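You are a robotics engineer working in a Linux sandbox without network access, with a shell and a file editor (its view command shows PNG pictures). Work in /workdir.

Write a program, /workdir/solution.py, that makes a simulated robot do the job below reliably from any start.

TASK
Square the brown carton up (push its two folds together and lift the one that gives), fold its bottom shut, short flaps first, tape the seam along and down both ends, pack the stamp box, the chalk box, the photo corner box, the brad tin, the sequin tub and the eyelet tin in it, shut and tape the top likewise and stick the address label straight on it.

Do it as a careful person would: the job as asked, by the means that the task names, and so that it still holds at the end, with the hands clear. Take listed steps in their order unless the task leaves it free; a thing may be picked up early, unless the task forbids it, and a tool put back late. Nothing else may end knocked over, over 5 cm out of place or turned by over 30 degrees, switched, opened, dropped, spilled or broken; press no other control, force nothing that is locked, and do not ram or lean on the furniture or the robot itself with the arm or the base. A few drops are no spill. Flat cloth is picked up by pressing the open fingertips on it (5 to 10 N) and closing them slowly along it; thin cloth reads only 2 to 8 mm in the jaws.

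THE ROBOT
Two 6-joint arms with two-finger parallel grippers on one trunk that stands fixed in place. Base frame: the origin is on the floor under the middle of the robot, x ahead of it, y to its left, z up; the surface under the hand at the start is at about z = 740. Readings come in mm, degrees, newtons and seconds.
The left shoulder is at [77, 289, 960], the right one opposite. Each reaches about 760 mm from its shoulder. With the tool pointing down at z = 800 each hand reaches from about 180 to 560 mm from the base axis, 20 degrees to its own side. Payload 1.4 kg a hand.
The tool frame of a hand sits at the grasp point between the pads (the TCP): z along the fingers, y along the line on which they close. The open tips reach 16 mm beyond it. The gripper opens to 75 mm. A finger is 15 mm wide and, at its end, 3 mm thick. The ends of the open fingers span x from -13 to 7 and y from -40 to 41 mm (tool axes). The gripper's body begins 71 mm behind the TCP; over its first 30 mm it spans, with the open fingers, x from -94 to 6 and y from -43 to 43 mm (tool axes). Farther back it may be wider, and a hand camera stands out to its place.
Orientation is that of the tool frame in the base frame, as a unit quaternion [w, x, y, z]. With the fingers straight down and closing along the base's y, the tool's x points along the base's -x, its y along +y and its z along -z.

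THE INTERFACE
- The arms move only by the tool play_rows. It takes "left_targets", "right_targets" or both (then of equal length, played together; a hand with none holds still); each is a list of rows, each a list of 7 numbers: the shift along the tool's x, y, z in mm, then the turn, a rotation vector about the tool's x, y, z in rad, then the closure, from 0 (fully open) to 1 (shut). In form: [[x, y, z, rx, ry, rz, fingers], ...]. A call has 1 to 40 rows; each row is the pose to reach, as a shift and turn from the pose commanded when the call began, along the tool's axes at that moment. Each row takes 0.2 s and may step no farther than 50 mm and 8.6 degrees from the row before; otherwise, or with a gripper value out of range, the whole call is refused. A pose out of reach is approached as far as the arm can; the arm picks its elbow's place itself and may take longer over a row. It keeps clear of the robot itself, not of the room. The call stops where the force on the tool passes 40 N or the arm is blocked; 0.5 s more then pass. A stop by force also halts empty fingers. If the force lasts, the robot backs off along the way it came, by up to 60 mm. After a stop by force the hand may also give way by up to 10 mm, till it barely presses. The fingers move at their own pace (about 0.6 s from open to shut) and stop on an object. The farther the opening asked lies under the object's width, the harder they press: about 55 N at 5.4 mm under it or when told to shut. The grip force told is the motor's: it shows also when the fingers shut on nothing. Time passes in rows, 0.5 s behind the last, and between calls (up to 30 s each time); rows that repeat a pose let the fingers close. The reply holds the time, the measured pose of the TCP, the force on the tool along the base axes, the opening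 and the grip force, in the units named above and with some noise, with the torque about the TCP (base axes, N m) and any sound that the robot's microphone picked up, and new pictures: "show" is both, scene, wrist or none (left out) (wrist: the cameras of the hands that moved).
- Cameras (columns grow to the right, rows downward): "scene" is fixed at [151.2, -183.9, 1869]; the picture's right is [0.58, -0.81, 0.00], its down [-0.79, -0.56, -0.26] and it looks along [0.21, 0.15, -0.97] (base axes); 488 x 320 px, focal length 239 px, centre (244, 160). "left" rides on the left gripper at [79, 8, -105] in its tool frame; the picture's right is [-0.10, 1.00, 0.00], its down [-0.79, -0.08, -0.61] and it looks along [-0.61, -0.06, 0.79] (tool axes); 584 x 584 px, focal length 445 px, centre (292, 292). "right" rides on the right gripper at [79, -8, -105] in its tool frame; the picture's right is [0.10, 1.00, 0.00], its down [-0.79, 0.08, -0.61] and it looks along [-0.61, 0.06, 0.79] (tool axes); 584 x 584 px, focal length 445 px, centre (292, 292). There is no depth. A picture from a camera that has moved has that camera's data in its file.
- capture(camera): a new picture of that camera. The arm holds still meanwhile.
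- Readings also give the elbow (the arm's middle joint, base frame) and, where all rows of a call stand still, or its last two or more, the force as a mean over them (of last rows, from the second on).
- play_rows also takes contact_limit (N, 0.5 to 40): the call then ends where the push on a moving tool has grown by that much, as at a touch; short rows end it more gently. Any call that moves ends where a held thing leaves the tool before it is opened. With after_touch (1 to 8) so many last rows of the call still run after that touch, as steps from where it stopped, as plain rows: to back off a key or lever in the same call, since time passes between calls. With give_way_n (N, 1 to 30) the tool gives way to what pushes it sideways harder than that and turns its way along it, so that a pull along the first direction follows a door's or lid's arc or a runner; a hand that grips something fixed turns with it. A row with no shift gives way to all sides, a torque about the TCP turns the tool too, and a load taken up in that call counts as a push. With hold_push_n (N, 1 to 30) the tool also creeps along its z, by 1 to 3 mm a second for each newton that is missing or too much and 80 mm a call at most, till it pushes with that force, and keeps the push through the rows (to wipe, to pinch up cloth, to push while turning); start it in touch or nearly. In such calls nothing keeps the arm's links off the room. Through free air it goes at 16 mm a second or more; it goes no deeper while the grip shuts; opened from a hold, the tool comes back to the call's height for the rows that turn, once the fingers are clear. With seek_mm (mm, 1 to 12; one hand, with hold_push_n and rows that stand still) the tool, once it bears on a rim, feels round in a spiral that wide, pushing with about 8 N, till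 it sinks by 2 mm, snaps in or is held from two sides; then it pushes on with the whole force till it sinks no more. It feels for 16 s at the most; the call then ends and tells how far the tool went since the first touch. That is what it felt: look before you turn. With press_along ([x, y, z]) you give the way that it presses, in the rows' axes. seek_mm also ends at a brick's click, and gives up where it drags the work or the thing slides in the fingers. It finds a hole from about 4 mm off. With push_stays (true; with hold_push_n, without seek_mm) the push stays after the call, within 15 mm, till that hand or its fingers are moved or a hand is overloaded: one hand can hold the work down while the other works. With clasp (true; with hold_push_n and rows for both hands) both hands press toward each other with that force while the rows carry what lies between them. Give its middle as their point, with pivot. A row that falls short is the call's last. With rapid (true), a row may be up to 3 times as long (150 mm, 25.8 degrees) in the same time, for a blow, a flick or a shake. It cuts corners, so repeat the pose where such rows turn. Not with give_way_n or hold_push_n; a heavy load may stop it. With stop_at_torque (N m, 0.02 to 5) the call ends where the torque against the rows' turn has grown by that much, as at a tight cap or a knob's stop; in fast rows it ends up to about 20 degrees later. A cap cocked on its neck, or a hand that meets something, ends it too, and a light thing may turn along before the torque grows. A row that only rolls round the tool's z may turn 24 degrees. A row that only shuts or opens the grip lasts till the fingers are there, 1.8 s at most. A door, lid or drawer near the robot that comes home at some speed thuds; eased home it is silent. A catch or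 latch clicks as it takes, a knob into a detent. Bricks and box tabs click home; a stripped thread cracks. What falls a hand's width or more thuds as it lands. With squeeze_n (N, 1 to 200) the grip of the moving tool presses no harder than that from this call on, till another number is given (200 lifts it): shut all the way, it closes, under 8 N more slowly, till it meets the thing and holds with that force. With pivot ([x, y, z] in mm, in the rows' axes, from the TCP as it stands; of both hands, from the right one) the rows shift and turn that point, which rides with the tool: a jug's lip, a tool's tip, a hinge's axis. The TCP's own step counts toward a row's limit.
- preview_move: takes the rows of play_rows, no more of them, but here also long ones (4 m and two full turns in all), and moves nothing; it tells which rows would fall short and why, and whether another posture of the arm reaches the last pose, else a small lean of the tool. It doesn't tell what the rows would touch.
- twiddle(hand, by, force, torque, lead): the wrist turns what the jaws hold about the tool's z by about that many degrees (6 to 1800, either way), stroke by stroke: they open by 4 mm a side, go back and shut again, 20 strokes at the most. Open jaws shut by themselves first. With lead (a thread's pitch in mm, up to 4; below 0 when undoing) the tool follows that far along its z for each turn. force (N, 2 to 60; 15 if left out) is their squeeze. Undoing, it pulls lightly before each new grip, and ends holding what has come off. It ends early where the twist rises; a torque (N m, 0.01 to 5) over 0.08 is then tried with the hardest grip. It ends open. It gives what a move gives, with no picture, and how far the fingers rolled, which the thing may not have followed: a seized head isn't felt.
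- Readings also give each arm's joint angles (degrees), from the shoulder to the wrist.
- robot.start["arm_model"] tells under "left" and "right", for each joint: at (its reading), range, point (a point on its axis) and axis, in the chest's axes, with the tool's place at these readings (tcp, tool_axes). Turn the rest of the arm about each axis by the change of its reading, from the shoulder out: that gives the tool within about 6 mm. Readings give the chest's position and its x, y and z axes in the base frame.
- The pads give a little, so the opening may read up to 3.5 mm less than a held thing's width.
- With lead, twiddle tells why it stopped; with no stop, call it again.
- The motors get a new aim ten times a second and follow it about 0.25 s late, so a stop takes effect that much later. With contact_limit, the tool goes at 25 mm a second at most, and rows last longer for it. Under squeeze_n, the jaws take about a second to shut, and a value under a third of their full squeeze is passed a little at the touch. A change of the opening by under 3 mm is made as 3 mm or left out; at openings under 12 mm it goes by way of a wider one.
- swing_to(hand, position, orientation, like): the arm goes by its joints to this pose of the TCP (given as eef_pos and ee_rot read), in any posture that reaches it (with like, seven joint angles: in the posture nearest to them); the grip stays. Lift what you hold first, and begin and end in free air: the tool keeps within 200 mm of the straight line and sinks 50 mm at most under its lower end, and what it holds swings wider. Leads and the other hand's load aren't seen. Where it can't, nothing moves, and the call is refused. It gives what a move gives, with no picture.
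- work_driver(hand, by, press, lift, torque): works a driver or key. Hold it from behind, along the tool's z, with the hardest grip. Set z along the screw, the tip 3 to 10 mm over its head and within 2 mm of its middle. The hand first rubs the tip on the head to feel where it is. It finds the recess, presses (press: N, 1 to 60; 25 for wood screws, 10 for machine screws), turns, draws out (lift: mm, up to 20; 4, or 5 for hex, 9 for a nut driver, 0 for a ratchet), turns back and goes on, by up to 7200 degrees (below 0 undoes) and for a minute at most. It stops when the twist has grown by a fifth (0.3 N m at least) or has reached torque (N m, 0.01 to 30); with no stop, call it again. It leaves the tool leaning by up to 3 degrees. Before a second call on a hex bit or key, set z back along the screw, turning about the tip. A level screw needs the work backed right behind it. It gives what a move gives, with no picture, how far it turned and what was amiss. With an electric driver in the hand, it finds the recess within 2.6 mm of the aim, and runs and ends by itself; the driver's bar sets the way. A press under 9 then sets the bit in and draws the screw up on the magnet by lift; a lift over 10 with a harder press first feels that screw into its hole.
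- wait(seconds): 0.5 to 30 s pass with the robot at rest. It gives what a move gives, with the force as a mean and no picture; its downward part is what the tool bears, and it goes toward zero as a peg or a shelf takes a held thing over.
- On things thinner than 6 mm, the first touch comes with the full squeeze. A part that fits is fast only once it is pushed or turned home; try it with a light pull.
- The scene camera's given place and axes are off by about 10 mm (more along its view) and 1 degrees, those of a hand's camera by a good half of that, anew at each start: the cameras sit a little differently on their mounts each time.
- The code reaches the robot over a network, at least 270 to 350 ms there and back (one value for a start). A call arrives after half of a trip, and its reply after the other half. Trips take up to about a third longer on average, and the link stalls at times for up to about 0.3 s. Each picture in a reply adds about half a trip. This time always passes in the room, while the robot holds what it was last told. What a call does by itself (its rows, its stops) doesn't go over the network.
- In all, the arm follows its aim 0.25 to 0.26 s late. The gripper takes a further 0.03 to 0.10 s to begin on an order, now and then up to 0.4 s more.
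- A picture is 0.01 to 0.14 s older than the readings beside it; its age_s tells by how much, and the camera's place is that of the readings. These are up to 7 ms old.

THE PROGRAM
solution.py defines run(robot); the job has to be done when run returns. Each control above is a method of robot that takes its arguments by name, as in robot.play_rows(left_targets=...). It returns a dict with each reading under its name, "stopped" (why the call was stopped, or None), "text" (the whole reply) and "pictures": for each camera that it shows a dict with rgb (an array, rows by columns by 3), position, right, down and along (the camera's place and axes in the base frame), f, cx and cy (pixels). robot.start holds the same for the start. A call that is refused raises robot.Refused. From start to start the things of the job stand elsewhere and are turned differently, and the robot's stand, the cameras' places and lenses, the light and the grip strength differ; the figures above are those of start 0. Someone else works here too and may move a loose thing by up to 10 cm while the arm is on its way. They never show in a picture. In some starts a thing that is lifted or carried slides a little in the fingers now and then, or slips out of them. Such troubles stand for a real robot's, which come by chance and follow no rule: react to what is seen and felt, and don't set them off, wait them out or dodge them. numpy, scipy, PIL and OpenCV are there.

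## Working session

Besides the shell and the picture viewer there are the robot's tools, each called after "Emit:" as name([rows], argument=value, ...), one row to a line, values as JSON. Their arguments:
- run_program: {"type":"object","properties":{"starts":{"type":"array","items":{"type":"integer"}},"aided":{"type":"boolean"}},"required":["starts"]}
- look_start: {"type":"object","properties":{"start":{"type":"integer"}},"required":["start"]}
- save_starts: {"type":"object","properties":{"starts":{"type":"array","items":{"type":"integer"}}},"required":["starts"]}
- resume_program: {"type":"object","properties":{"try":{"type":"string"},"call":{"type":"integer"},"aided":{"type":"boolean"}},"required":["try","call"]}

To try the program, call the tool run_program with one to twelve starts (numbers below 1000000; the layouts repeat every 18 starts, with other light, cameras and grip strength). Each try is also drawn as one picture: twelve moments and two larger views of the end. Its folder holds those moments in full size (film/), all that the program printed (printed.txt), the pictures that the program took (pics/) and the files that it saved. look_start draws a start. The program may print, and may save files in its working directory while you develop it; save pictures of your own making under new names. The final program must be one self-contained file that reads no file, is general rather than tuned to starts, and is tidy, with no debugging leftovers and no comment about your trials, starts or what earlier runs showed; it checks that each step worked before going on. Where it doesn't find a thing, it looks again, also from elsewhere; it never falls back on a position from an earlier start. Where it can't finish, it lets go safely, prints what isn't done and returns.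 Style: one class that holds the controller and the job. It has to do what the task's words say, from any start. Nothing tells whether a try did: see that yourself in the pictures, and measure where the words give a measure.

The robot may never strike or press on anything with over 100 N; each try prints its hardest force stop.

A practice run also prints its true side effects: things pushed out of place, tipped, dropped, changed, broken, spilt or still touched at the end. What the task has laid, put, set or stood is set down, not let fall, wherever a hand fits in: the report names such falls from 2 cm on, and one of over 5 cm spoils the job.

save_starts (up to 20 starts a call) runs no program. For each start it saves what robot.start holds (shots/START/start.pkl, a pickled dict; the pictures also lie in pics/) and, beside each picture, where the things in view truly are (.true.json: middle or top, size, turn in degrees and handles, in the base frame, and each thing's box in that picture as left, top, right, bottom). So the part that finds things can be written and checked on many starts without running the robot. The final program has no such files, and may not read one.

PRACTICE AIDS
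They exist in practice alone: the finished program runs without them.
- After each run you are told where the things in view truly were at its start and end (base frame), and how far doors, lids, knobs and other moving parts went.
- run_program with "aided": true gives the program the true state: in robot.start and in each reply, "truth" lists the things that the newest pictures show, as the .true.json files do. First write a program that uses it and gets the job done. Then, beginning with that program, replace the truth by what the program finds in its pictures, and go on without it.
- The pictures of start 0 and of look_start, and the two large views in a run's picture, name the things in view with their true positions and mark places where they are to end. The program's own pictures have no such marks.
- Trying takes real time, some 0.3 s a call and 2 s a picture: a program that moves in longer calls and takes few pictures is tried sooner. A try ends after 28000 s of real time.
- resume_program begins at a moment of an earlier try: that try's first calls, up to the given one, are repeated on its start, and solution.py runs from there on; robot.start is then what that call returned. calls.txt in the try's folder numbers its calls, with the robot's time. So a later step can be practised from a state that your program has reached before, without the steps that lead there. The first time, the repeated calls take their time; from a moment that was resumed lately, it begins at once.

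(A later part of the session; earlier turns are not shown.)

Emit:
run_program(starts=[10], aided=true)

```text
start 10: the program ran to its end; ended at 29 s after 34 calls; force stops 0; side effects: none; picture: runs/095_start10/film.png
truly, at the start (base frame, mm): brown carton middle [425.0, 120.0, 743.0], turned -90.0 degrees; stamp box middle [292.0, -210.0, 756.0], turned -115.0 degrees; brown carton inside top [380.0, 120.0, 825.0], turned -90.0 degrees; chalk box middle [455.0, -221.0, 752.0], turned 52.0 degrees; photo corner box middle [447.0, -447.0, 757.0], turned -46.0 degrees; brad tin middle [598.0, -246.0, 752.0], turned -57.0 degrees; sequin tub middle [318.0, -399.0, 759.0], turned -71.0 degrees; eyelet tin middle [584.0, 459.0, 755.0], turned -74.0 degrees; address label middle [545.0, -358.0, 815.0], turned -90.0 degrees; brown carton left bottom flap middle [338.0, 150.0, 750.0], turned to 0.0 degrees (shut 90.0, open 0.0); brown carton front bottom flap middle [334.0, 120.0, 743.0], turned to 0.0 degrees (shut 90.0, open 0.0); brown carton left wall middle [425.0, 150.0, 750.0], turned to 2.0 degrees (shut 90.0, open 0.0); brown carton back bottom flap middle [334.0, -40.0, 753.0], turned to 0.0 degrees (shut 90.0, open 0.0); brown carton back wall middle [425.0, -40.0, 753.0], turned to 178.0 degrees (shut 90.0, open 0.0); brown carton left top flap middle [512.0, 150.0, 750.0], turned to 0.0 degrees (shut 90.0, open 0.0); brown carton front top flap middle [516.0, 120.0, 743.0], turned to 0.0 degrees (shut 90.0, open 0.0)
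truly, at the end (base frame, mm): brown carton middle [425.0, 120.0, 743.0], turned -90.0 degrees; stamp box middle [292.0, -210.0, 756.0], turned -115.0 degrees; brown carton inside top [380.0, 120.0, 825.0], turned -90.0 degrees; chalk box middle [455.0, -221.0, 752.0], turned 52.0 degrees; photo corner box middle [447.0, -447.0, 757.0], turned -46.0 degrees; sequin tub middle [318.0, -399.0, 759.0], turned -71.0 degrees; eyelet tin middle [584.0, 459.0, 755.0], turned -74.0 degrees; address label middle [545.0, -358.0, 815.0], turned -90.0 degrees; brown carton left wall middle [425.0, 150.0, 750.0], turned to 2.0 degrees (shut 90.0, open 0.0); brown carton front top flap middle [516.0, 120.0, 743.0], turned to 0.0 degrees (shut 90.0, open 0.0); brown carton left top flap middle [512.0, 150.0, 750.0], turned to 0.0 degrees (shut 90.0, open 0.0); brown carton front bottom flap middle [334.0, 120.0, 743.0], turned to 0.0 degrees (shut 90.0, open 0.0); brown carton left bottom flap middle [338.0, 150.0, 750.0], turned to 0.0 degrees (shut 90.0, open 0.0); brown carton back wall middle [425.0, -40.0, 753.0], turned to 178.0 degrees (shut 90.0, open 0.0); brown carton back top flap middle [516.0, -40.0, 753.0], turned to 0.0 degrees (shut 90.0, open 0.0); brown carton back bottom flap middle [334.0, -40.0, 753.0], turned to 0.0 degrees (shut 90.0, open 0.0)
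truly, parts that move: brown carton left bottom flap turns from 90 (shut) to 0 (open) degrees: 0 at the start, 0 to 0 on the way, 0 at the end; brown carton front bottom flap turns from 90 (shut) to 0 (open) degrees: 0 at the start, 0 to 0 on the way, 0 at the end; brown carton left wall turns from 90 (shut) to 0 (open) degrees: 2 at the start, 2 to 2 on the way, 2 at the end; brown carton back bottom flap turns from 90 (shut) to 0 (open) degrees: 0 at the start, 0 to 0 on the way, 0 at the end; brown carton back wall turns from 90 (shut) to 0 (open) degrees: 178 at the start, 178 to 178 on the way, 178 at the end; brown carton left top flap turns from 90 (shut) to 0 (open) degrees: 0 at the start, 0 to 0 on the way, 0 at the end; brown carton front top flap turns from 90 (shut) to 0 (open) degrees: 0 at the start, 0 to 0 on the way, 0 at the end; brown carton back top flap turns from 90 (shut) to 0 (open) degrees: 0 at the start, 0 to 0 on the way, 0 at the end
left hand would fall short: row 1, 2, 3, 4, 5, 6, 7, 8, 9 (row 1: joint 3 at its end (1 is at the shoulder); short by 73.0 mm and 3.0 degrees; another posture of the arm reaches the last pose)
```

```bash
cd /workdir/dev; ls; wc -l p0_head.py p0b_space.py p1_motion.py devlog.py x0.py x1.py x2.py; cat p0_head.py p0b_space.py
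```

```text
allT.pkl
an1.py
an10.py
an11.py
an2.py
an3.py
an4.py
an5.py
an6.py
an7.py
an8.py
an9.py
ba1.py
ba10.pkl
ba2.py
ba28.pkl
ba3.py
ba46.pkl
bot0.py
devlog.py
e1.py
e10.py
e11.py
e12.py
e13.py
e14.py
e15.py
e16.py
e17.py
e18.py
e19.py
e2.py
e20.py
e21.py
e22.py
e23.py
e24.py
e25.py
e26.py
e27.py
e28.py
e29.py
e3.py
e30.py
e31.py
e32.py
e33.py
e34.py
e35.py
e36.py
e37.py
e38.py
e4.py
e5.py
e6.py
e7.py
e8.py
e9.py
film.py
k1.py
k2.py
k3.py
k4.py
k5.py
k6.py
kin.py
lagrows.pkl
lib.py
lib0.py
mask_left.npy
mask_right.npy
mk.sh
ov.py
p0_head.py
p0b_space.py
p1_motion.py
rect.py
sc.py
t1.py
t2.py
t3.py
t4.py
tile.py
true10.pkl
true28.pkl
true46.pkl
x0.py
x1.py
x2.py
  112 p0_head.py
  107 p0b_space.py
  227 p1_motion.py
   67 devlog.py
  214 x0.py
  102 x1.py
   88 x2.py
  917 total
"""Erects, packs, tapes and labels a carton with two soft arms."""
from collections import namedtuple
from functools import lru_cache

import cv2
import numpy as np
from scipy import ndimage
from scipy.optimize import least_squares
from scipy.spatial.distance import cdist
from scipy.spatial.transform import Rotation

HANDS = ("left", "right")
X, Y, Z = np.eye(3)
TABLE = 740.0


def unit(v):
    v = np.asarray(v, float)
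    return v / np.linalg.norm(v)


def turn(axis, degrees):
    return cv2.Rodrigues(unit(axis) * np.radians(degrees))[0]


def rotvec(R):
    return Rotation.from_matrix(R).as_rotvec()


def angle_between(Ra, Rb):
    return np.degrees(np.linalg.norm(rotvec(Ra @ Rb.T)))


def frame(z, x=None, y=None):
    """Axes with the given z and an x or y as near as can be to the one given."""
    z = unit(z)
    if x is not None:
        x = unit(np.asarray(x, float) - z * np.dot(x, z))
        return np.column_stack([x, np.cross(z, x), z])
    y = unit(np.asarray(y, float) - z * np.dot(y, z))
    return np.column_stack([np.cross(y, z), y, z])


def down(yaw=0.0, tilt=0.0, side=0.0):
    """Fingers down, then swung left by side, forward by tilt and turned by yaw."""
    return turn(Z, yaw) @ turn(-Y, tilt) @ turn(X, side) @ np.diag([-1.0, 1.0, -1.0])


def wrap(degrees, period=360.0):
    return (degrees + period / 2) % period - period / 2


# The arm: base yaw, three pitch joints, wrist yaw and roll (mm, rad).
BASE = {"left": np.array([60.0, 300.0, 960.0]), "right": np.array([60.0, -300.0, 960.0])}
SHOULDER_OUT, UPPER_ARM, FOREARM, WRIST_LINK = 20.0, 264.0, np.array([245.0, 60.0]), 74.0
TCP_FROM_WRIST = np.array([44.0, 0.0, 166.3])
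JOINT_RANGE = np.radians([[-148, 148], [-88, 118], [-88, 85], [-88, 88], [-88, 88], [-118, 118]])
TOOL_AT_ZERO = np.array([[0.0, 0.0, 1.0], [0.0, 1.0, 0.0], [-1.0, 0.0, 0.0]])


def spin(axis, rad):
    c, s = np.cos(rad), np.sin(rad)
    i, j = (axis + 1) % 3, (axis + 2) % 3
    R = np.eye(3)
    R[i, i] = R[j, j] = c
    R[j, i], R[i, j] = s, -s
    return R


def forward(hand, q):
    """TCP position, tool axes, and each joint's point and axis."""
    R1 = spin(2, q[0])
    R2 = R1 @ spin(1, q[1])
    R3 = R2 @ spin(1, q[2])
    R4 = R3 @ spin(1, q[3])
    R5 = R4 @ spin(2, q[4])
    R = R5 @ spin(0, q[5]) @ TOOL_AT_ZERO
    shoulder = BASE[hand] + R1[:, 0] * SHOULDER_OUT
    elbow = shoulder + R2[:, 2] * UPPER_ARM
    bend = elbow + R3[:, 0] * FOREARM[0] + R3[:, 2] * FOREARM[1]
    wrist = bend + R4[:, 0] * WRIST_LINK
    points = np.array([BASE[hand], shoulder, elbow, bend, wrist, wrist])
    axes = np.array([Z, R1[:, 1], R1[:, 1], R1[:, 1], R4[:, 2], R5[:, 0]])
    return wrist + R @ TCP_FROM_WRIST, R, points, axes


def jacobian(hand, q):
    p, _, points, axes = forward(hand, q)
    return np.vstack([np.cross(axes, p - points).T, axes.T])


def inverse(hand, p, R):
    """Joint angles for a pose, and the room to the nearest limit in degrees (below 0: out of reach)."""
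    w = np.asarray(p, float) - R @ TCP_FROM_WRIST - BASE[hand]
    heading = np.arctan2(w[1], w[0])
    local = spin(2, -heading) @ R @ TOOL_AT_ZERO.T
    yaw = np.arcsin(np.clip(local[1, 0], -1, 1))
    pitch = np.arctan2(-local[2, 0], local[0, 0])
    if pitch < -np.pi / 2:
        pitch += 2 * np.pi
    roll = np.arctan2(-local[1, 2], local[1, 1])
    out = np.hypot(w[0], w[1]) - SHOULDER_OUT - WRIST_LINK * np.cos(pitch)
    up = w[2] + WRIST_LINK * np.sin(pitch)
    fore, span = np.linalg.norm(FOREARM), np.hypot(out, up)
    cosine = (span ** 2 - UPPER_ARM ** 2 - fore ** 2) / (2 * UPPER_ARM * fore)
    bend = np.arccos(np.clip(cosine, -1, 1))
    shoulder = np.arctan2(out, up) - np.arctan2(fore * np.sin(bend), UPPER_ARM + fore * np.cos(bend))
    elbow = bend - np.arctan2(*FOREARM)
    q = np.array([heading, shoulder, elbow, pitch - shoulder - elbow, yaw, roll])
    room = np.degrees(min((q - JOINT_RANGE[:, 0]).min(), (JOINT_RANGE[:, 1] - q).min()))
    return q, min(room, (UPPER_ARM + fore - 4 - span) / 2)



# A solid that the arms keep clear of: its middle, its axes and half of its size along them.
Block = namedtuple("Block", "centre axes half")
ROBOT_BLOCKS = [Block(np.array([0.0, 0, 860]), np.eye(3), np.array([155.0, 420, 32])),
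                Block(np.array([0.0, 0, 1300]), np.eye(3), np.array([45.0, 45, 500]))]


@lru_cache(maxsize=None)
def hand_balls(grip):
    """The gripper as balls (x, y, z, radius) in the tool frame."""
    finger = [(1, 0, 11, 5), (-5, 1, -3, 8), (-4, 2, -22, 10), (-24, 2, -22, 10), (-6, 6, -42, 12),
              (-30, 6, -42, 12), (-52, 7, -48, 11)] + [(x, 16, -62, 9) for x in (-87, -66, -45, -24, -2)]
    balls = [(x, side * (37.5 * (1 - grip) + out), z, r) for side in (-1, 1) for x, out, z, r in finger]
    balls += [(x, y, -78, 15) for x in (-8, -44, -80) for y in (-28, 0, 28)] + [(-80, 0, -103, 15)]
    balls += [(-44, 0, z, 30) for z in (-105, -135, -166)] + [(x, 0, -123, 8) for x in (5, 25, 45, 65)]
    return np.array(balls + [(86, 8, -118, 15), (86, -8, -118, 15)], float)


def arm_balls(hand, q, tool_balls):
    """Balls in the base frame that stand for an arm and what its tool carries."""
    p, R, points, axes = forward(hand, q)
    _, shoulder, elbow, bend, wrist, _ = points
    knee = elbow + FOREARM[1] * spin(2, q[0]) @ spin(1, q[1] + q[2])[:, 2]
    centres = [wrist + 40 * axes[4], wrist + 75 * axes[4], (wrist + bend) / 2]
    centres += [knee + part * (bend - knee) for part in np.linspace(0, 1, 7)]
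    centres += [shoulder + part * (elbow - shoulder) for part in (0.4, 0.6, 0.8, 1.0)]
    return np.vstack([np.c_[p + tool_balls[:, :3] @ R.T, tool_balls[:, 3]], np.c_[centres, [31] * 2 + [35] * 12]])


def stacked(blocks):
    return Block(*(np.array(field) for field in zip(*blocks)))


def gap_to_blocks(balls, blocks):
    """The least distance between the balls and the stacked blocks; below 0 where they overlap."""
    out = np.abs((balls[:, :3] - blocks.centre[:, None]) @ blocks.axes) - blocks.half[:, None]
    distance = np.sqrt((np.maximum(out, 0) ** 2).sum(axis=2)) + np.minimum(out.max(axis=2), 0)
    return (distance - balls[:, 3]).min()


def gap_between(a, b):
    return (cdist(a[:, :3], b[:, :3]) - a[:, 3:] - b[:, 3]).min()


def find_way(start, goal, gap, random, margin=22.0):
    """Joint angles that lead from start to goal with room to spare, by two trees that grow together."""
    reach = np.array([450.0, 450, 350, 250, 200, 110])
    ends = [(q, gap(q) - 2) for q in (start, goal)]

    def span(a, b):
        return np.linalg.norm((a - b) * reach, axis=-1)

    def advance(a, b):
        """The farthest free place on the straight way from a to b."""
        count = int(span(a, b) / 14) + 1
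        for i in range(1, count + 1):
            q = a + (b - a) * i / count
            if gap(q) < min([margin] + [room + 0.2 * span(q, end) for end, room in ends]):
                return a + (b - a) * (i - 1) / count
        return b

    if advance(start, goal) is goal:
        return [start, goal]
    trees = [[[start]], [[goal]]]
    for attempt in range(1500):
        spread = random.uniform(0.05, 0.7)
        target = start + (goal - start) * random.choice([0, random.random(), 1]) + random.normal(0, spread, 6)
        target = np.clip(target, JOINT_RANGE[:, 0] + 0.08, JOINT_RANGE[:, 1] - 0.08)
        target[2] = max(target[2], -1.0)
        branches = []
        for tree in trees[::1 if attempt % 2 else -1]:
            branch = tree[np.argmin(span(np.array([b[-1] for b in tree]), target))]
            wanted, target = target, advance(branch[-1], target)
            branches.append(branch + [target])
            if span(branch[-1], target) > 1:
                tree.append(branches[-1])
        if target is wanted:
            first, second = branches[::1 if attempt % 2 else -1]
            way = first + second[-2::-1]
            for _ in range(60):
                i = random.integers(len(way) - 2)
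                k = random.integers(i + 1, len(way) - 1)
                a, b = (way[n] + random.random() * (way[n + 1] - way[n]) for n in (i, k))
                if advance(a, b) is b:
                    way = way[:i + 1] + [a, b] + way[k + 1:]
            short = [start]
            while len(way) > 1:
                way = way[next((k for k in range(len(way) - 1, 1, -1) if advance(way[0], way[k]) is way[k]), 1):]
                short.append(way[0])
            return short
    return None


def climb(score, start, spread, random, rounds=12, size=30):
    """The best parameters that a shrinking cloud of random tries finds, and their score."""
    best = middle = np.array(start, float)
    top, spread = score(best), np.array(spread, float)
    for _ in range(rounds):
        tries = middle + spread * random.standard_normal((size, len(best)))
        scores = np.array([score(t) for t in tries])
        elite = tries[np.argsort(-scores)[:size // 5]]
        if scores.max() > top:
            best, top = elite[0], scores.max()
        spread = 0.5 * spread + 0.5 * np.sqrt(((elite - middle) ** 2).mean(axis=0)) * 0.85
        middle = (elite.sum(axis=0) + best) / (len(elite) + 1)
    return best, top
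```

```bash
cd /workdir/dev; cat p1_motion.py devlog.py mk.sh lib.py t2.py
```

```text
# A joint comes to rest this far behind its command, and yields to a load like a spring (N mm per rad).
FRICTION_LAG = np.radians([0.28, 0.05, 1.05, 1.2, 1.0, 0.85])
DROOP = np.radians([0.0, -0.17, -0.18, 0.0, 0.0, 0.0])
BACKLASH = np.radians([0.15, 0.08, 0.03, 0.1, 0.15, 0.1])
STIFFNESS = np.array([80.0, 80.0, 80.0, 10.0, 10.0, 10.0]) * 1000
LONGEST_LEAD = 62.0
FINGERTIP = np.array([0.0, 0.0, 16.0])
NO_PUSH = np.zeros(3)

# What a hand is told: the TCP's place and axes, the closure, and the force that it is to exert.
Aim = namedtuple("Aim", "p R grip push", defaults=(None,) * 4)


def lag_limit(q):
    """How far a command leads a moving joint; the shoulder's friction grows with the arm's reach."""
    lever = 5.4 * UPPER_ARM * np.sin(q[1]) + 3.7 * (FOREARM @ [np.cos(q[1] + q[2]), np.sin(q[1] + q[2])] + 20)
    return FRICTION_LAG + BACKLASH + np.radians([0, abs(lever) / 1000, 0, 0, 0, 0])


class Trouble(Exception):
    """A step of the job has failed."""


class Job:
    """The controller of both arms and the steps of the job."""

    def __init__(self, robot):
        self.robot = robot
        self.reading = dict(robot.start)
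        self.offset = {h: np.zeros(6) for h in HANDS}
        self.lag = {h: np.zeros(6) for h in HANDS}
        self.trim = {h: np.zeros(6) for h in HANDS}
        self.load = {h: (0.0, np.zeros(3)) for h in HANDS}
        self.contact = {h: FINGERTIP for h in HANDS}
        self.aim = {h: Aim(grip=0.0, push=NO_PUSH) for h in HANDS}
        self.carried = {h: np.zeros((0, 4)) for h in HANDS}
        self.blocks = {"table": Block(np.array([500.0, 0, TABLE - 100]), np.eye(3), np.array([900.0, 1500, 100]))}
        self.random = np.random.default_rng(0)
        self.command = {h: self.joints(h) for h in HANDS}
        for hand in HANDS:
            self.anchor(hand)

    # ---------------------------------------------------------------- readings

    def joints(self, hand):
        w, x, y, z = self.reading[hand + "_ee_rot"]
        q = inverse(hand, self.reading[hand + "_eef_pos"], Rotation.from_quat([x, y, z, w]).as_matrix())[0]
        told = np.array(self.reading[hand + "_joint angles"])[[0, 1, 3, 4, 5, 6]] - [0, 0, 90, 0, 90, 0]
        told = np.radians(told * ([-1, 1, 1, 1, 1, -1] if hand == "left" else [1, 1, 1, 1, -1, 1]))
        return q if np.abs(q - told).max() < 0.004 else told

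    def slack(self, hand):
        return -BACKLASH * np.clip(self.lag[hand] / lag_limit(self.command[hand]), -1, 1)

    def pose(self, hand):
        """Where the tool truly is, as far as the calibration tells."""
        return forward(hand, self.joints(hand) + self.offset[hand] + self.slack(hand))[:2]

    def force(self, hand):
        return np.array(self.reading.get(hand + "_mean force", self.reading[hand + "_wrist_force"]))

    def width(self, hand):
        return self.reading[hand + "_width"]

    def note(self, reply):
        self.reading = {k: v for k, v in self.reading.items() if "mean force" not in k}
        self.reading.update(reply)
        return reply

    # ------------------------------------------------------------------ motion

    def lead(self, hand, q, lag, push):
        """The command that brings the joints to q against their friction, the held load and a push."""
        p, R, points, axes = forward(hand, q)
        weight, centre = self.load[hand]
        sag, give = (np.sum(np.cross(p + R @ point - points, force) * axes, axis=1) / STIFFNESS
                     for point, force in ((centre, weight * Z), (self.contact[hand], push)))
        shifts = np.linspace(1, 0, 21)[:, None] * give
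        length = np.linalg.norm((lag + shifts) @ np.cross(axes, p - points), axis=1)
        give = shifts[np.argmax(length < LONGEST_LEAD + 3.3 * np.linalg.norm(push))]
        return q - self.offset[hand] + lag + DROOP + self.trim[hand] + sag + give

    def anchor(self, hand):
        """Takes the place where a free hand has come to rest as its aim, so that the next move makes up for the miss."""
        p, R = self.pose(hand)
        self.aim[hand] = self.aim[hand]._replace(p=p, R=R)
        miss = self.command[hand] - self.lead(hand, inverse(hand, p, R)[0], self.lag[hand], self.aim[hand].push)
        self.trim[hand] = np.clip(self.trim[hand] + miss, -0.03, 0.03)

    def play(self, paths, **options):
        """Plays aims, one a row, leading each joint by its friction and its load. True if it ran through."""
        rows = {}
        for hand, path in paths.items():
            lag, before = self.lag[hand], inverse(hand, *self.aim[hand][:2])[0]
            rows[hand] = [(self.command[hand], lag, self.aim[hand])]
            for aim in path:
                q, room = inverse(hand, aim.p, aim.R)
                if room < -1 or gap_to_blocks(arm_balls(hand, q, hand_balls(aim.grip)), stacked(ROBOT_BLOCKS)) < 2:
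                    raise Trouble(f"the {hand} hand cannot reach {np.round(aim.p)}")
                lag = np.clip(lag + 5 * (q - before), -lag_limit(q), lag_limit(q))
                command = self.lead(hand, q, lag, aim.push)
                rows[hand].append((np.clip(command, JOINT_RANGE[:, 0] + 0.01, JOINT_RANGE[:, 1] - 0.01), lag, aim))
                before = q
        rows = self.split_long_rows(rows)
        show = options.pop("show", None)
        count = len(next(iter(rows.values())))
        for first in range(1, count, 40):
            call = dict(options, show=show) if show and first + 40 >= count else dict(options)
            for hand in rows:
                p0, R0 = forward(hand, self.command[hand])[:2]
                call[hand + "_targets"] = []
                for command, _, aim in rows[hand][first:first + 40]:
                    p, R = forward(hand, command)[:2]
                    call[hand + "_targets"].append(np.r_[R0.T @ (p - p0), rotvec(R0.T @ R), aim.grip].tolist())
            reply = self.note(self.robot.play_rows(**call))
            stopped = reply["stopped"] or "out of reach" in reply["text"]
            for hand in rows:
                played = rows[hand][first - 1:first + 40]
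                self.command[hand], self.lag[hand], self.aim[hand] = played[-1]
                if stopped:
                    self.recover_command(hand, played)
            if stopped:
                if "now the measured one" in reply["text"]:
                    for hand in HANDS:
                        self.adopt(hand, self.joints(hand))
                return False
        return True

    def recover_command(self, hand, played):
        """After a stop the command lies on the rows' line, as far along as the tool got."""
        here = forward(hand, self.joints(hand))[:2]
        best = np.inf
        for a, b in zip(played, played[1:]):
            for part in np.linspace(0, 1, 25):
                command = a[0] + part * (b[0] - a[0])
                p, R = forward(hand, command)[:2]
                miss = np.hypot(np.linalg.norm(p - here[0]), angle_between(R, here[1]))
                if miss < best:
                    best, found, self.aim[hand] = miss, command, b[2]
        self.adopt(hand, found)

    def adopt(self, hand, command):
        self.command[hand] = command
        self.aim[hand] = Aim(*self.pose(hand), self.aim[hand].grip, NO_PUSH)
        lag = command - inverse(hand, *self.aim[hand][:2])[0] + self.offset[hand]
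        self.lag[hand], self.trim[hand] = np.clip(lag, -lag_limit(command), lag_limit(command)), np.zeros(6)

    @staticmethod
    def split_long_rows(rows):
        split = {hand: [own[0]] for hand, own in rows.items()}
        for i in range(1, len(next(iter(rows.values())))):
            parts = 1
            for hand, own in rows.items():
                (pa, Ra), (pb, Rb) = forward(hand, own[i - 1][0])[:2], forward(hand, own[i][0])[:2]
                parts = max(parts, int(max(np.linalg.norm(pb - pa) / 47, angle_between(Ra, Rb) / 8.1)) + 1)
            for hand, own in rows.items():
                for k in range(1, parts + 1):
                    split[hand].append((own[i - 1][0] + (own[i][0] - own[i - 1][0]) * k / parts, *own[i][1:]))
        return split

    def move(self, speed=150.0, rest=1, arcs=False, exact=False, **options):
        """Moves through waypoints (the fields of Aim; None keeps a value), given per hand and played together.

        The way between two waypoints is straight, or with arcs straight in the joints' angles.
        With exact, the hands begin in free air and make up for what they have missed so far.
        """
        ways = {hand: options.pop(hand) for hand in HANDS if hand in options}
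        for hand in ways if exact else ():
            self.anchor(hand)
        now = {hand: self.aim[hand] for hand in ways}
        paths = {hand: [] for hand in ways}
        for i in range(max(len(way) for way in ways.values())):
            goal, steps = {}, 1
            for hand, way in ways.items():
                point = Aim(*way[min(i, len(way) - 1)])
                a = now[hand]
                b = goal[hand] = Aim(*(old if new is None else new for old, new in zip(a, point)))
                length = max(np.linalg.norm(b.p - a.p), 5 * angle_between(b.R, a.R) * min(1.0, speed / 100))
                steps = max(steps, int(np.ceil(max(length / (0.2 * speed), np.linalg.norm(b.push - a.push) / 3))))
            for hand in ways:
                a, b = now[hand], goal[hand]
                qa, qb, twist = inverse(hand, a.p, a.R)[0], inverse(hand, b.p, b.R)[0], rotvec(b.R @ a.R.T)
                for part in np.arange(1, steps + 1) / steps:
                    if arcs and part < 1:
                        pose = forward(hand, qa + part * (qb - qa))[:2]
                    else:
                        pose = a.p + part * (b.p - a.p), Rotation.from_rotvec(part * twist).as_matrix() @ a.R
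                    paths[hand].append(Aim(*pose, b.grip, a.push + part * (b.push - a.push)))
            now = goal
        return self.play({hand: path + path[-1:] * rest for hand, path in paths.items()}, **options)

    def go(self, hand, p=None, R=None, grip=None, push=None, **options):
        return self.move(**{hand: [Aim(p, R, grip, push)]}, **options)

    # -------------------------------------------------------------- free space

    def gauge(self, hand, grip=None, ignore=()):
        """A function of a hand's joint angles that tells how clear it is of all things and of the other arm."""
        other = HANDS[hand == "left"]
        theirs = arm_balls(other, inverse(other, *self.aim[other][:2])[0],
                           np.vstack([hand_balls(self.aim[other].grip), self.carried[other]]))
        own = np.vstack([hand_balls(self.aim[hand].grip if grip is None else grip), self.carried[hand]])
        blocks = stacked([block for name, block in self.blocks.items() if not name.startswith(ignore)] + ROBOT_BLOCKS)

        def gap(q):
            balls = arm_balls(hand, q, own)
            return min(gap_to_blocks(balls, blocks), gap_between(balls, theirs))
        return gap

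    def clearance(self, hand, p, R, grip=None, ignore=()):
        """The room around a pose in mm; below 0 where it touches something or is out of reach."""
        q, room = inverse(hand, p, R)
        return min(self.gauge(hand, grip, ignore)(q), 4 * room)

    def travel(self, hand, p, R, grip=None, speed=200.0, rest=3, **options):
        """Takes a hand through free air to a pose, round whatever is in the way."""
        grip = self.aim[hand].grip if grip is None else grip
        start, (goal, room) = inverse(hand, *self.aim[hand][:2])[0], inverse(hand, p, R)
        if room < 0:
            raise Trouble(f"the {hand} hand cannot reach {np.round(p)}")
        way = find_way(start, goal, self.gauge(hand, min(grip, self.aim[hand].grip)), self.random)
        if way is None:
            raise Trouble(f"the {hand} hand finds no way to {np.round(p)}")
        aims = [Aim(*forward(hand, q)[:2], grip, NO_PUSH) for q in way[1:]]
        self.trim[hand] = np.zeros(6)
        return self.move(**{hand: aims}, speed=speed, rest=rest, arcs=True, **options)

import pickle, time, traceback
np.set_printoptions(precision=1,suppress=True,linewidth=170)
A=lambda *a:np.array(a,float)
class Logged:
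    "dev only: records calls"
    def __init__(s,robot):
        s.r=robot;s.start=robot.start;s.Refused=robot.Refused;s.log=[('start',{},robot.start)];s.n=0;s.states={}
    def __getattr__(s,name):
        f=getattr(s.r,name)
        def call(**kw):
            s.snap()
            r=f(**kw);s.n+=1;s.log.append((name,kw,r))
            ex=[l for l in r['text'].split('\n') if not (l.startswith('stops so far') or l.startswith(('time','left_','right_','chest','left joints','right joints','pictures')))]
            if ex and name!='capture':print('  TEXT',s.n,' | '.join(ex)[:200])
            return r
        return call
    def snap(s):
        d={k:v for k,v in s.j.__dict__.items() if k not in('robot','reading','extra')}
        d['aim']={h:tuple(a) for h,a in d['aim'].items()};d['blocks']={h:tuple(a) for h,a in d['blocks'].items()}
        s.states[s.key()]=pickle.dumps(d)
    def key(s):
        r=s.j.reading;return (round(r['time'],1),)+tuple(np.round(r['left_eef_pos']))+tuple(np.round(r['right_eef_pos']))
    def save(s,extra=None):
        s.snap();pickle.dump(s.states,open('states.pkl','wb'))
        pickle.dump(dict(log=s.log,extra=extra),open('log.pkl','wb'))
def truth(j): return {t['name'].replace('brown carton ','').replace('brown ',''):t for t in j.reading.get('truth',[])}
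def say(j,tag='',hands=HANDS,tr=True):
    o=f"[{j.robot.n} {tag}] t={j.reading['time']:.0f}"
    for h in hands:
        p,R=j.pose(h);cp,cR=j.aim[h][:2]
        o+=f" | {h[0]} p{p.round()} e{p-cp} er{angle_between(R,cR):.1f} F{j.force(h).round()} w{j.width(h):.0f}"
    T=truth(j)
    if tr and T:
        ab=lambda n:''.join(w[0] for w in n.replace('bottom','B').replace('top','T').replace('wall','W').replace(' flap','').split())
        o+='\n      '+' '.join(f"{ab(n)}:{t['now']:.0f}" for n,t in sorted(T.items()) if 'now' in t)
        if 'carton' in T:t=T['carton'];o+=f" carton{t['centre']} y{t['yaw']} t{t['tilt']}"
    print(o)
def run(robot):
    robot=Logged(robot);j=Job(robot)
    robot.j=j;j.resumed=False
    if robot.start['time']>0:
        import glob
        k=np.array(robot.key());best=(9,None)
        for f in sorted(glob.glob('/workdir/runs/*/states.pkl'))[::-1]:
            for kk,v in pickle.load(open(f,'rb')).items():
                d=np.abs(np.array(kk)-k).max()
                if d<best[0]:best=(d,v,f)
            if best[0]<0.3:break
        if best[1] is None:print('NO STATE')
        else:
            j.__dict__.update(pickle.loads(best[1]));j.aim={h:Aim(*a) for h,a in j.aim.items()};j.blocks={h:Block(*a) for h,a in j.blocks.items()};print('state',best[0],best[2]);j.resumed=True
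    try: experiment(j)
    except Exception: print('\n'.join(l for l in traceback.format_exc().split('\n') if not l.startswith('    '))[-600:])
    robot.save(getattr(j,'extra',None))
def cal10(j):
    j.offset={'left':np.radians([0.4,0.66,-0.85,0.89,-0.43,-0.42]),'right':np.radians([0.47,-0.54,1.,-0.93,-1.44,1.53])}
    for h in HANDS:j.anchor(h)
def walls(j):
    T=truth(j);o=[]
    for n in('left wall','right wall','back wall'):
        if n in T:o.append(f"{n[0]}{T[n]['now']} z{T[n]['centre'][2]}")
    return ' '.join(o)
def tip(p,R): return p-R@FINGERTIP
def TH(j):
    T=truth(j)
    return [T[n]['now'] for n in('left wall','right wall') if n in T][0] if 'back wall' not in T else 180-T['back wall']['now']
#!/bin/bash
cd /workdir/dev; cat p0_head.py p0b_space.py p1_motion.py devlog.py "$@" > /workdir/solution.py; python3 -m py_compile /workdir/solution.py
import pickle,glob
src=''.join(open('/workdir/dev/'+f).read() for f in('p0_head.py','p0b_space.py','p1_motion.py','devlog.py','x0.py','x1.py','x2.py'))
exec(src)
class FakeRobot:
    def __init__(s,start):s.start=start
def state(run,idx=-1):
    d=glob.glob(f'/workdir/runs/{run}*')[0]
    log=pickle.load(open(d+'/log.pkl','rb'))['log'];S=pickle.load(open(d+'/states.pkl','rb'))
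    r=dict(log[0][2])
    for l in (log[:idx+1] if idx>=0 else log):r.update(l[2])
    j=Job(FakeRobot(r));k=(round(r['time'],1),)+tuple(np.round(r['left_eef_pos']))+tuple(np.round(r['right_eef_pos']))
    j.__dict__.update(pickle.loads(S[k]));j.aim={h:Aim(*a) for h,a in j.aim.items()};j.blocks={h:Block(*a) for h,a in j.blocks.items()}
    return j
class Dry:
    "kinematic stand-in for the robot"
    Refused=RuntimeError
    def __init__(s,start):
        s.start=start;s.r={k:v for k,v in start.items() if k not in('pictures','arm_model')};s.n=0;s.cmd={};s.q={}
        for h in HANDS:
            w,x,y,z=start[h+'_ee_rot'];s.cmd[h]=(A(*start[h+'_eef_pos']),Rotation.from_quat([x,y,z,w]).as_matrix());s.q[h]=inverse(h,*s.cmd[h])[0]
    def play_rows(s,**k):
        s.n+=1
        for h in HANDS:
            if h+'_targets' in k:
                p0,R0=s.cmd[h]
                for r in np.array(k[h+'_targets']):
                    p,R=p0+R0@r[:3],R0@Rotation.from_rotvec(r[3:6]).as_matrix();qc=inverse(h,p,R)[0]-DROOP;L=lag_limit(qc)-BACKLASH;s.q[h]=np.clip(s.q[h],qc-L,qc+L)
                s.cmd[h]=(p,R);p,R=forward(h,s.q[h])[:2]
                x,y,z,w=Rotation.from_matrix(R).as_quat();q=np.degrees(inverse(h,p,R)[0])*([-1,1,1,1,1,-1] if h=='left' else [1,1,1,1,-1,1])+[0,0,90,0,90,0]
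                s.r.update({h+'_eef_pos':list(p),h+'_ee_rot':[w,x,y,z],h+'_joint angles':list(np.insert(q,2,0)),h+'_width':75*(1-r[6])})
                n=len(k[h+'_targets'])
        s.r['time']+=n*.2+.8
        return dict(s.r,stopped=None,text='',pictures={})
    def capture(s,**k):s.n+=1;return dict(s.r,stopped=None,text='',pictures={})
    def wait(s,seconds):s.r['time']+=seconds;return s.capture()
def dry(n):return Job(Dry(pickle.load(open(f'/workdir/shots/{n}/start.pkl','rb'))))
import sys
exec(open('lib.py').read());exec(open(sys.argv[1]).read())
j=state(sys.argv[2],int(sys.argv[3]) if len(sys.argv)>3 else -1);j.reading.pop('truth',0);j.robot=Dry(j.reading)
for h in HANDS:j.robot.cmd[h]=forward(h,j.command[h])[:2]
experiment(j);print('ok',j.robot.n)
```

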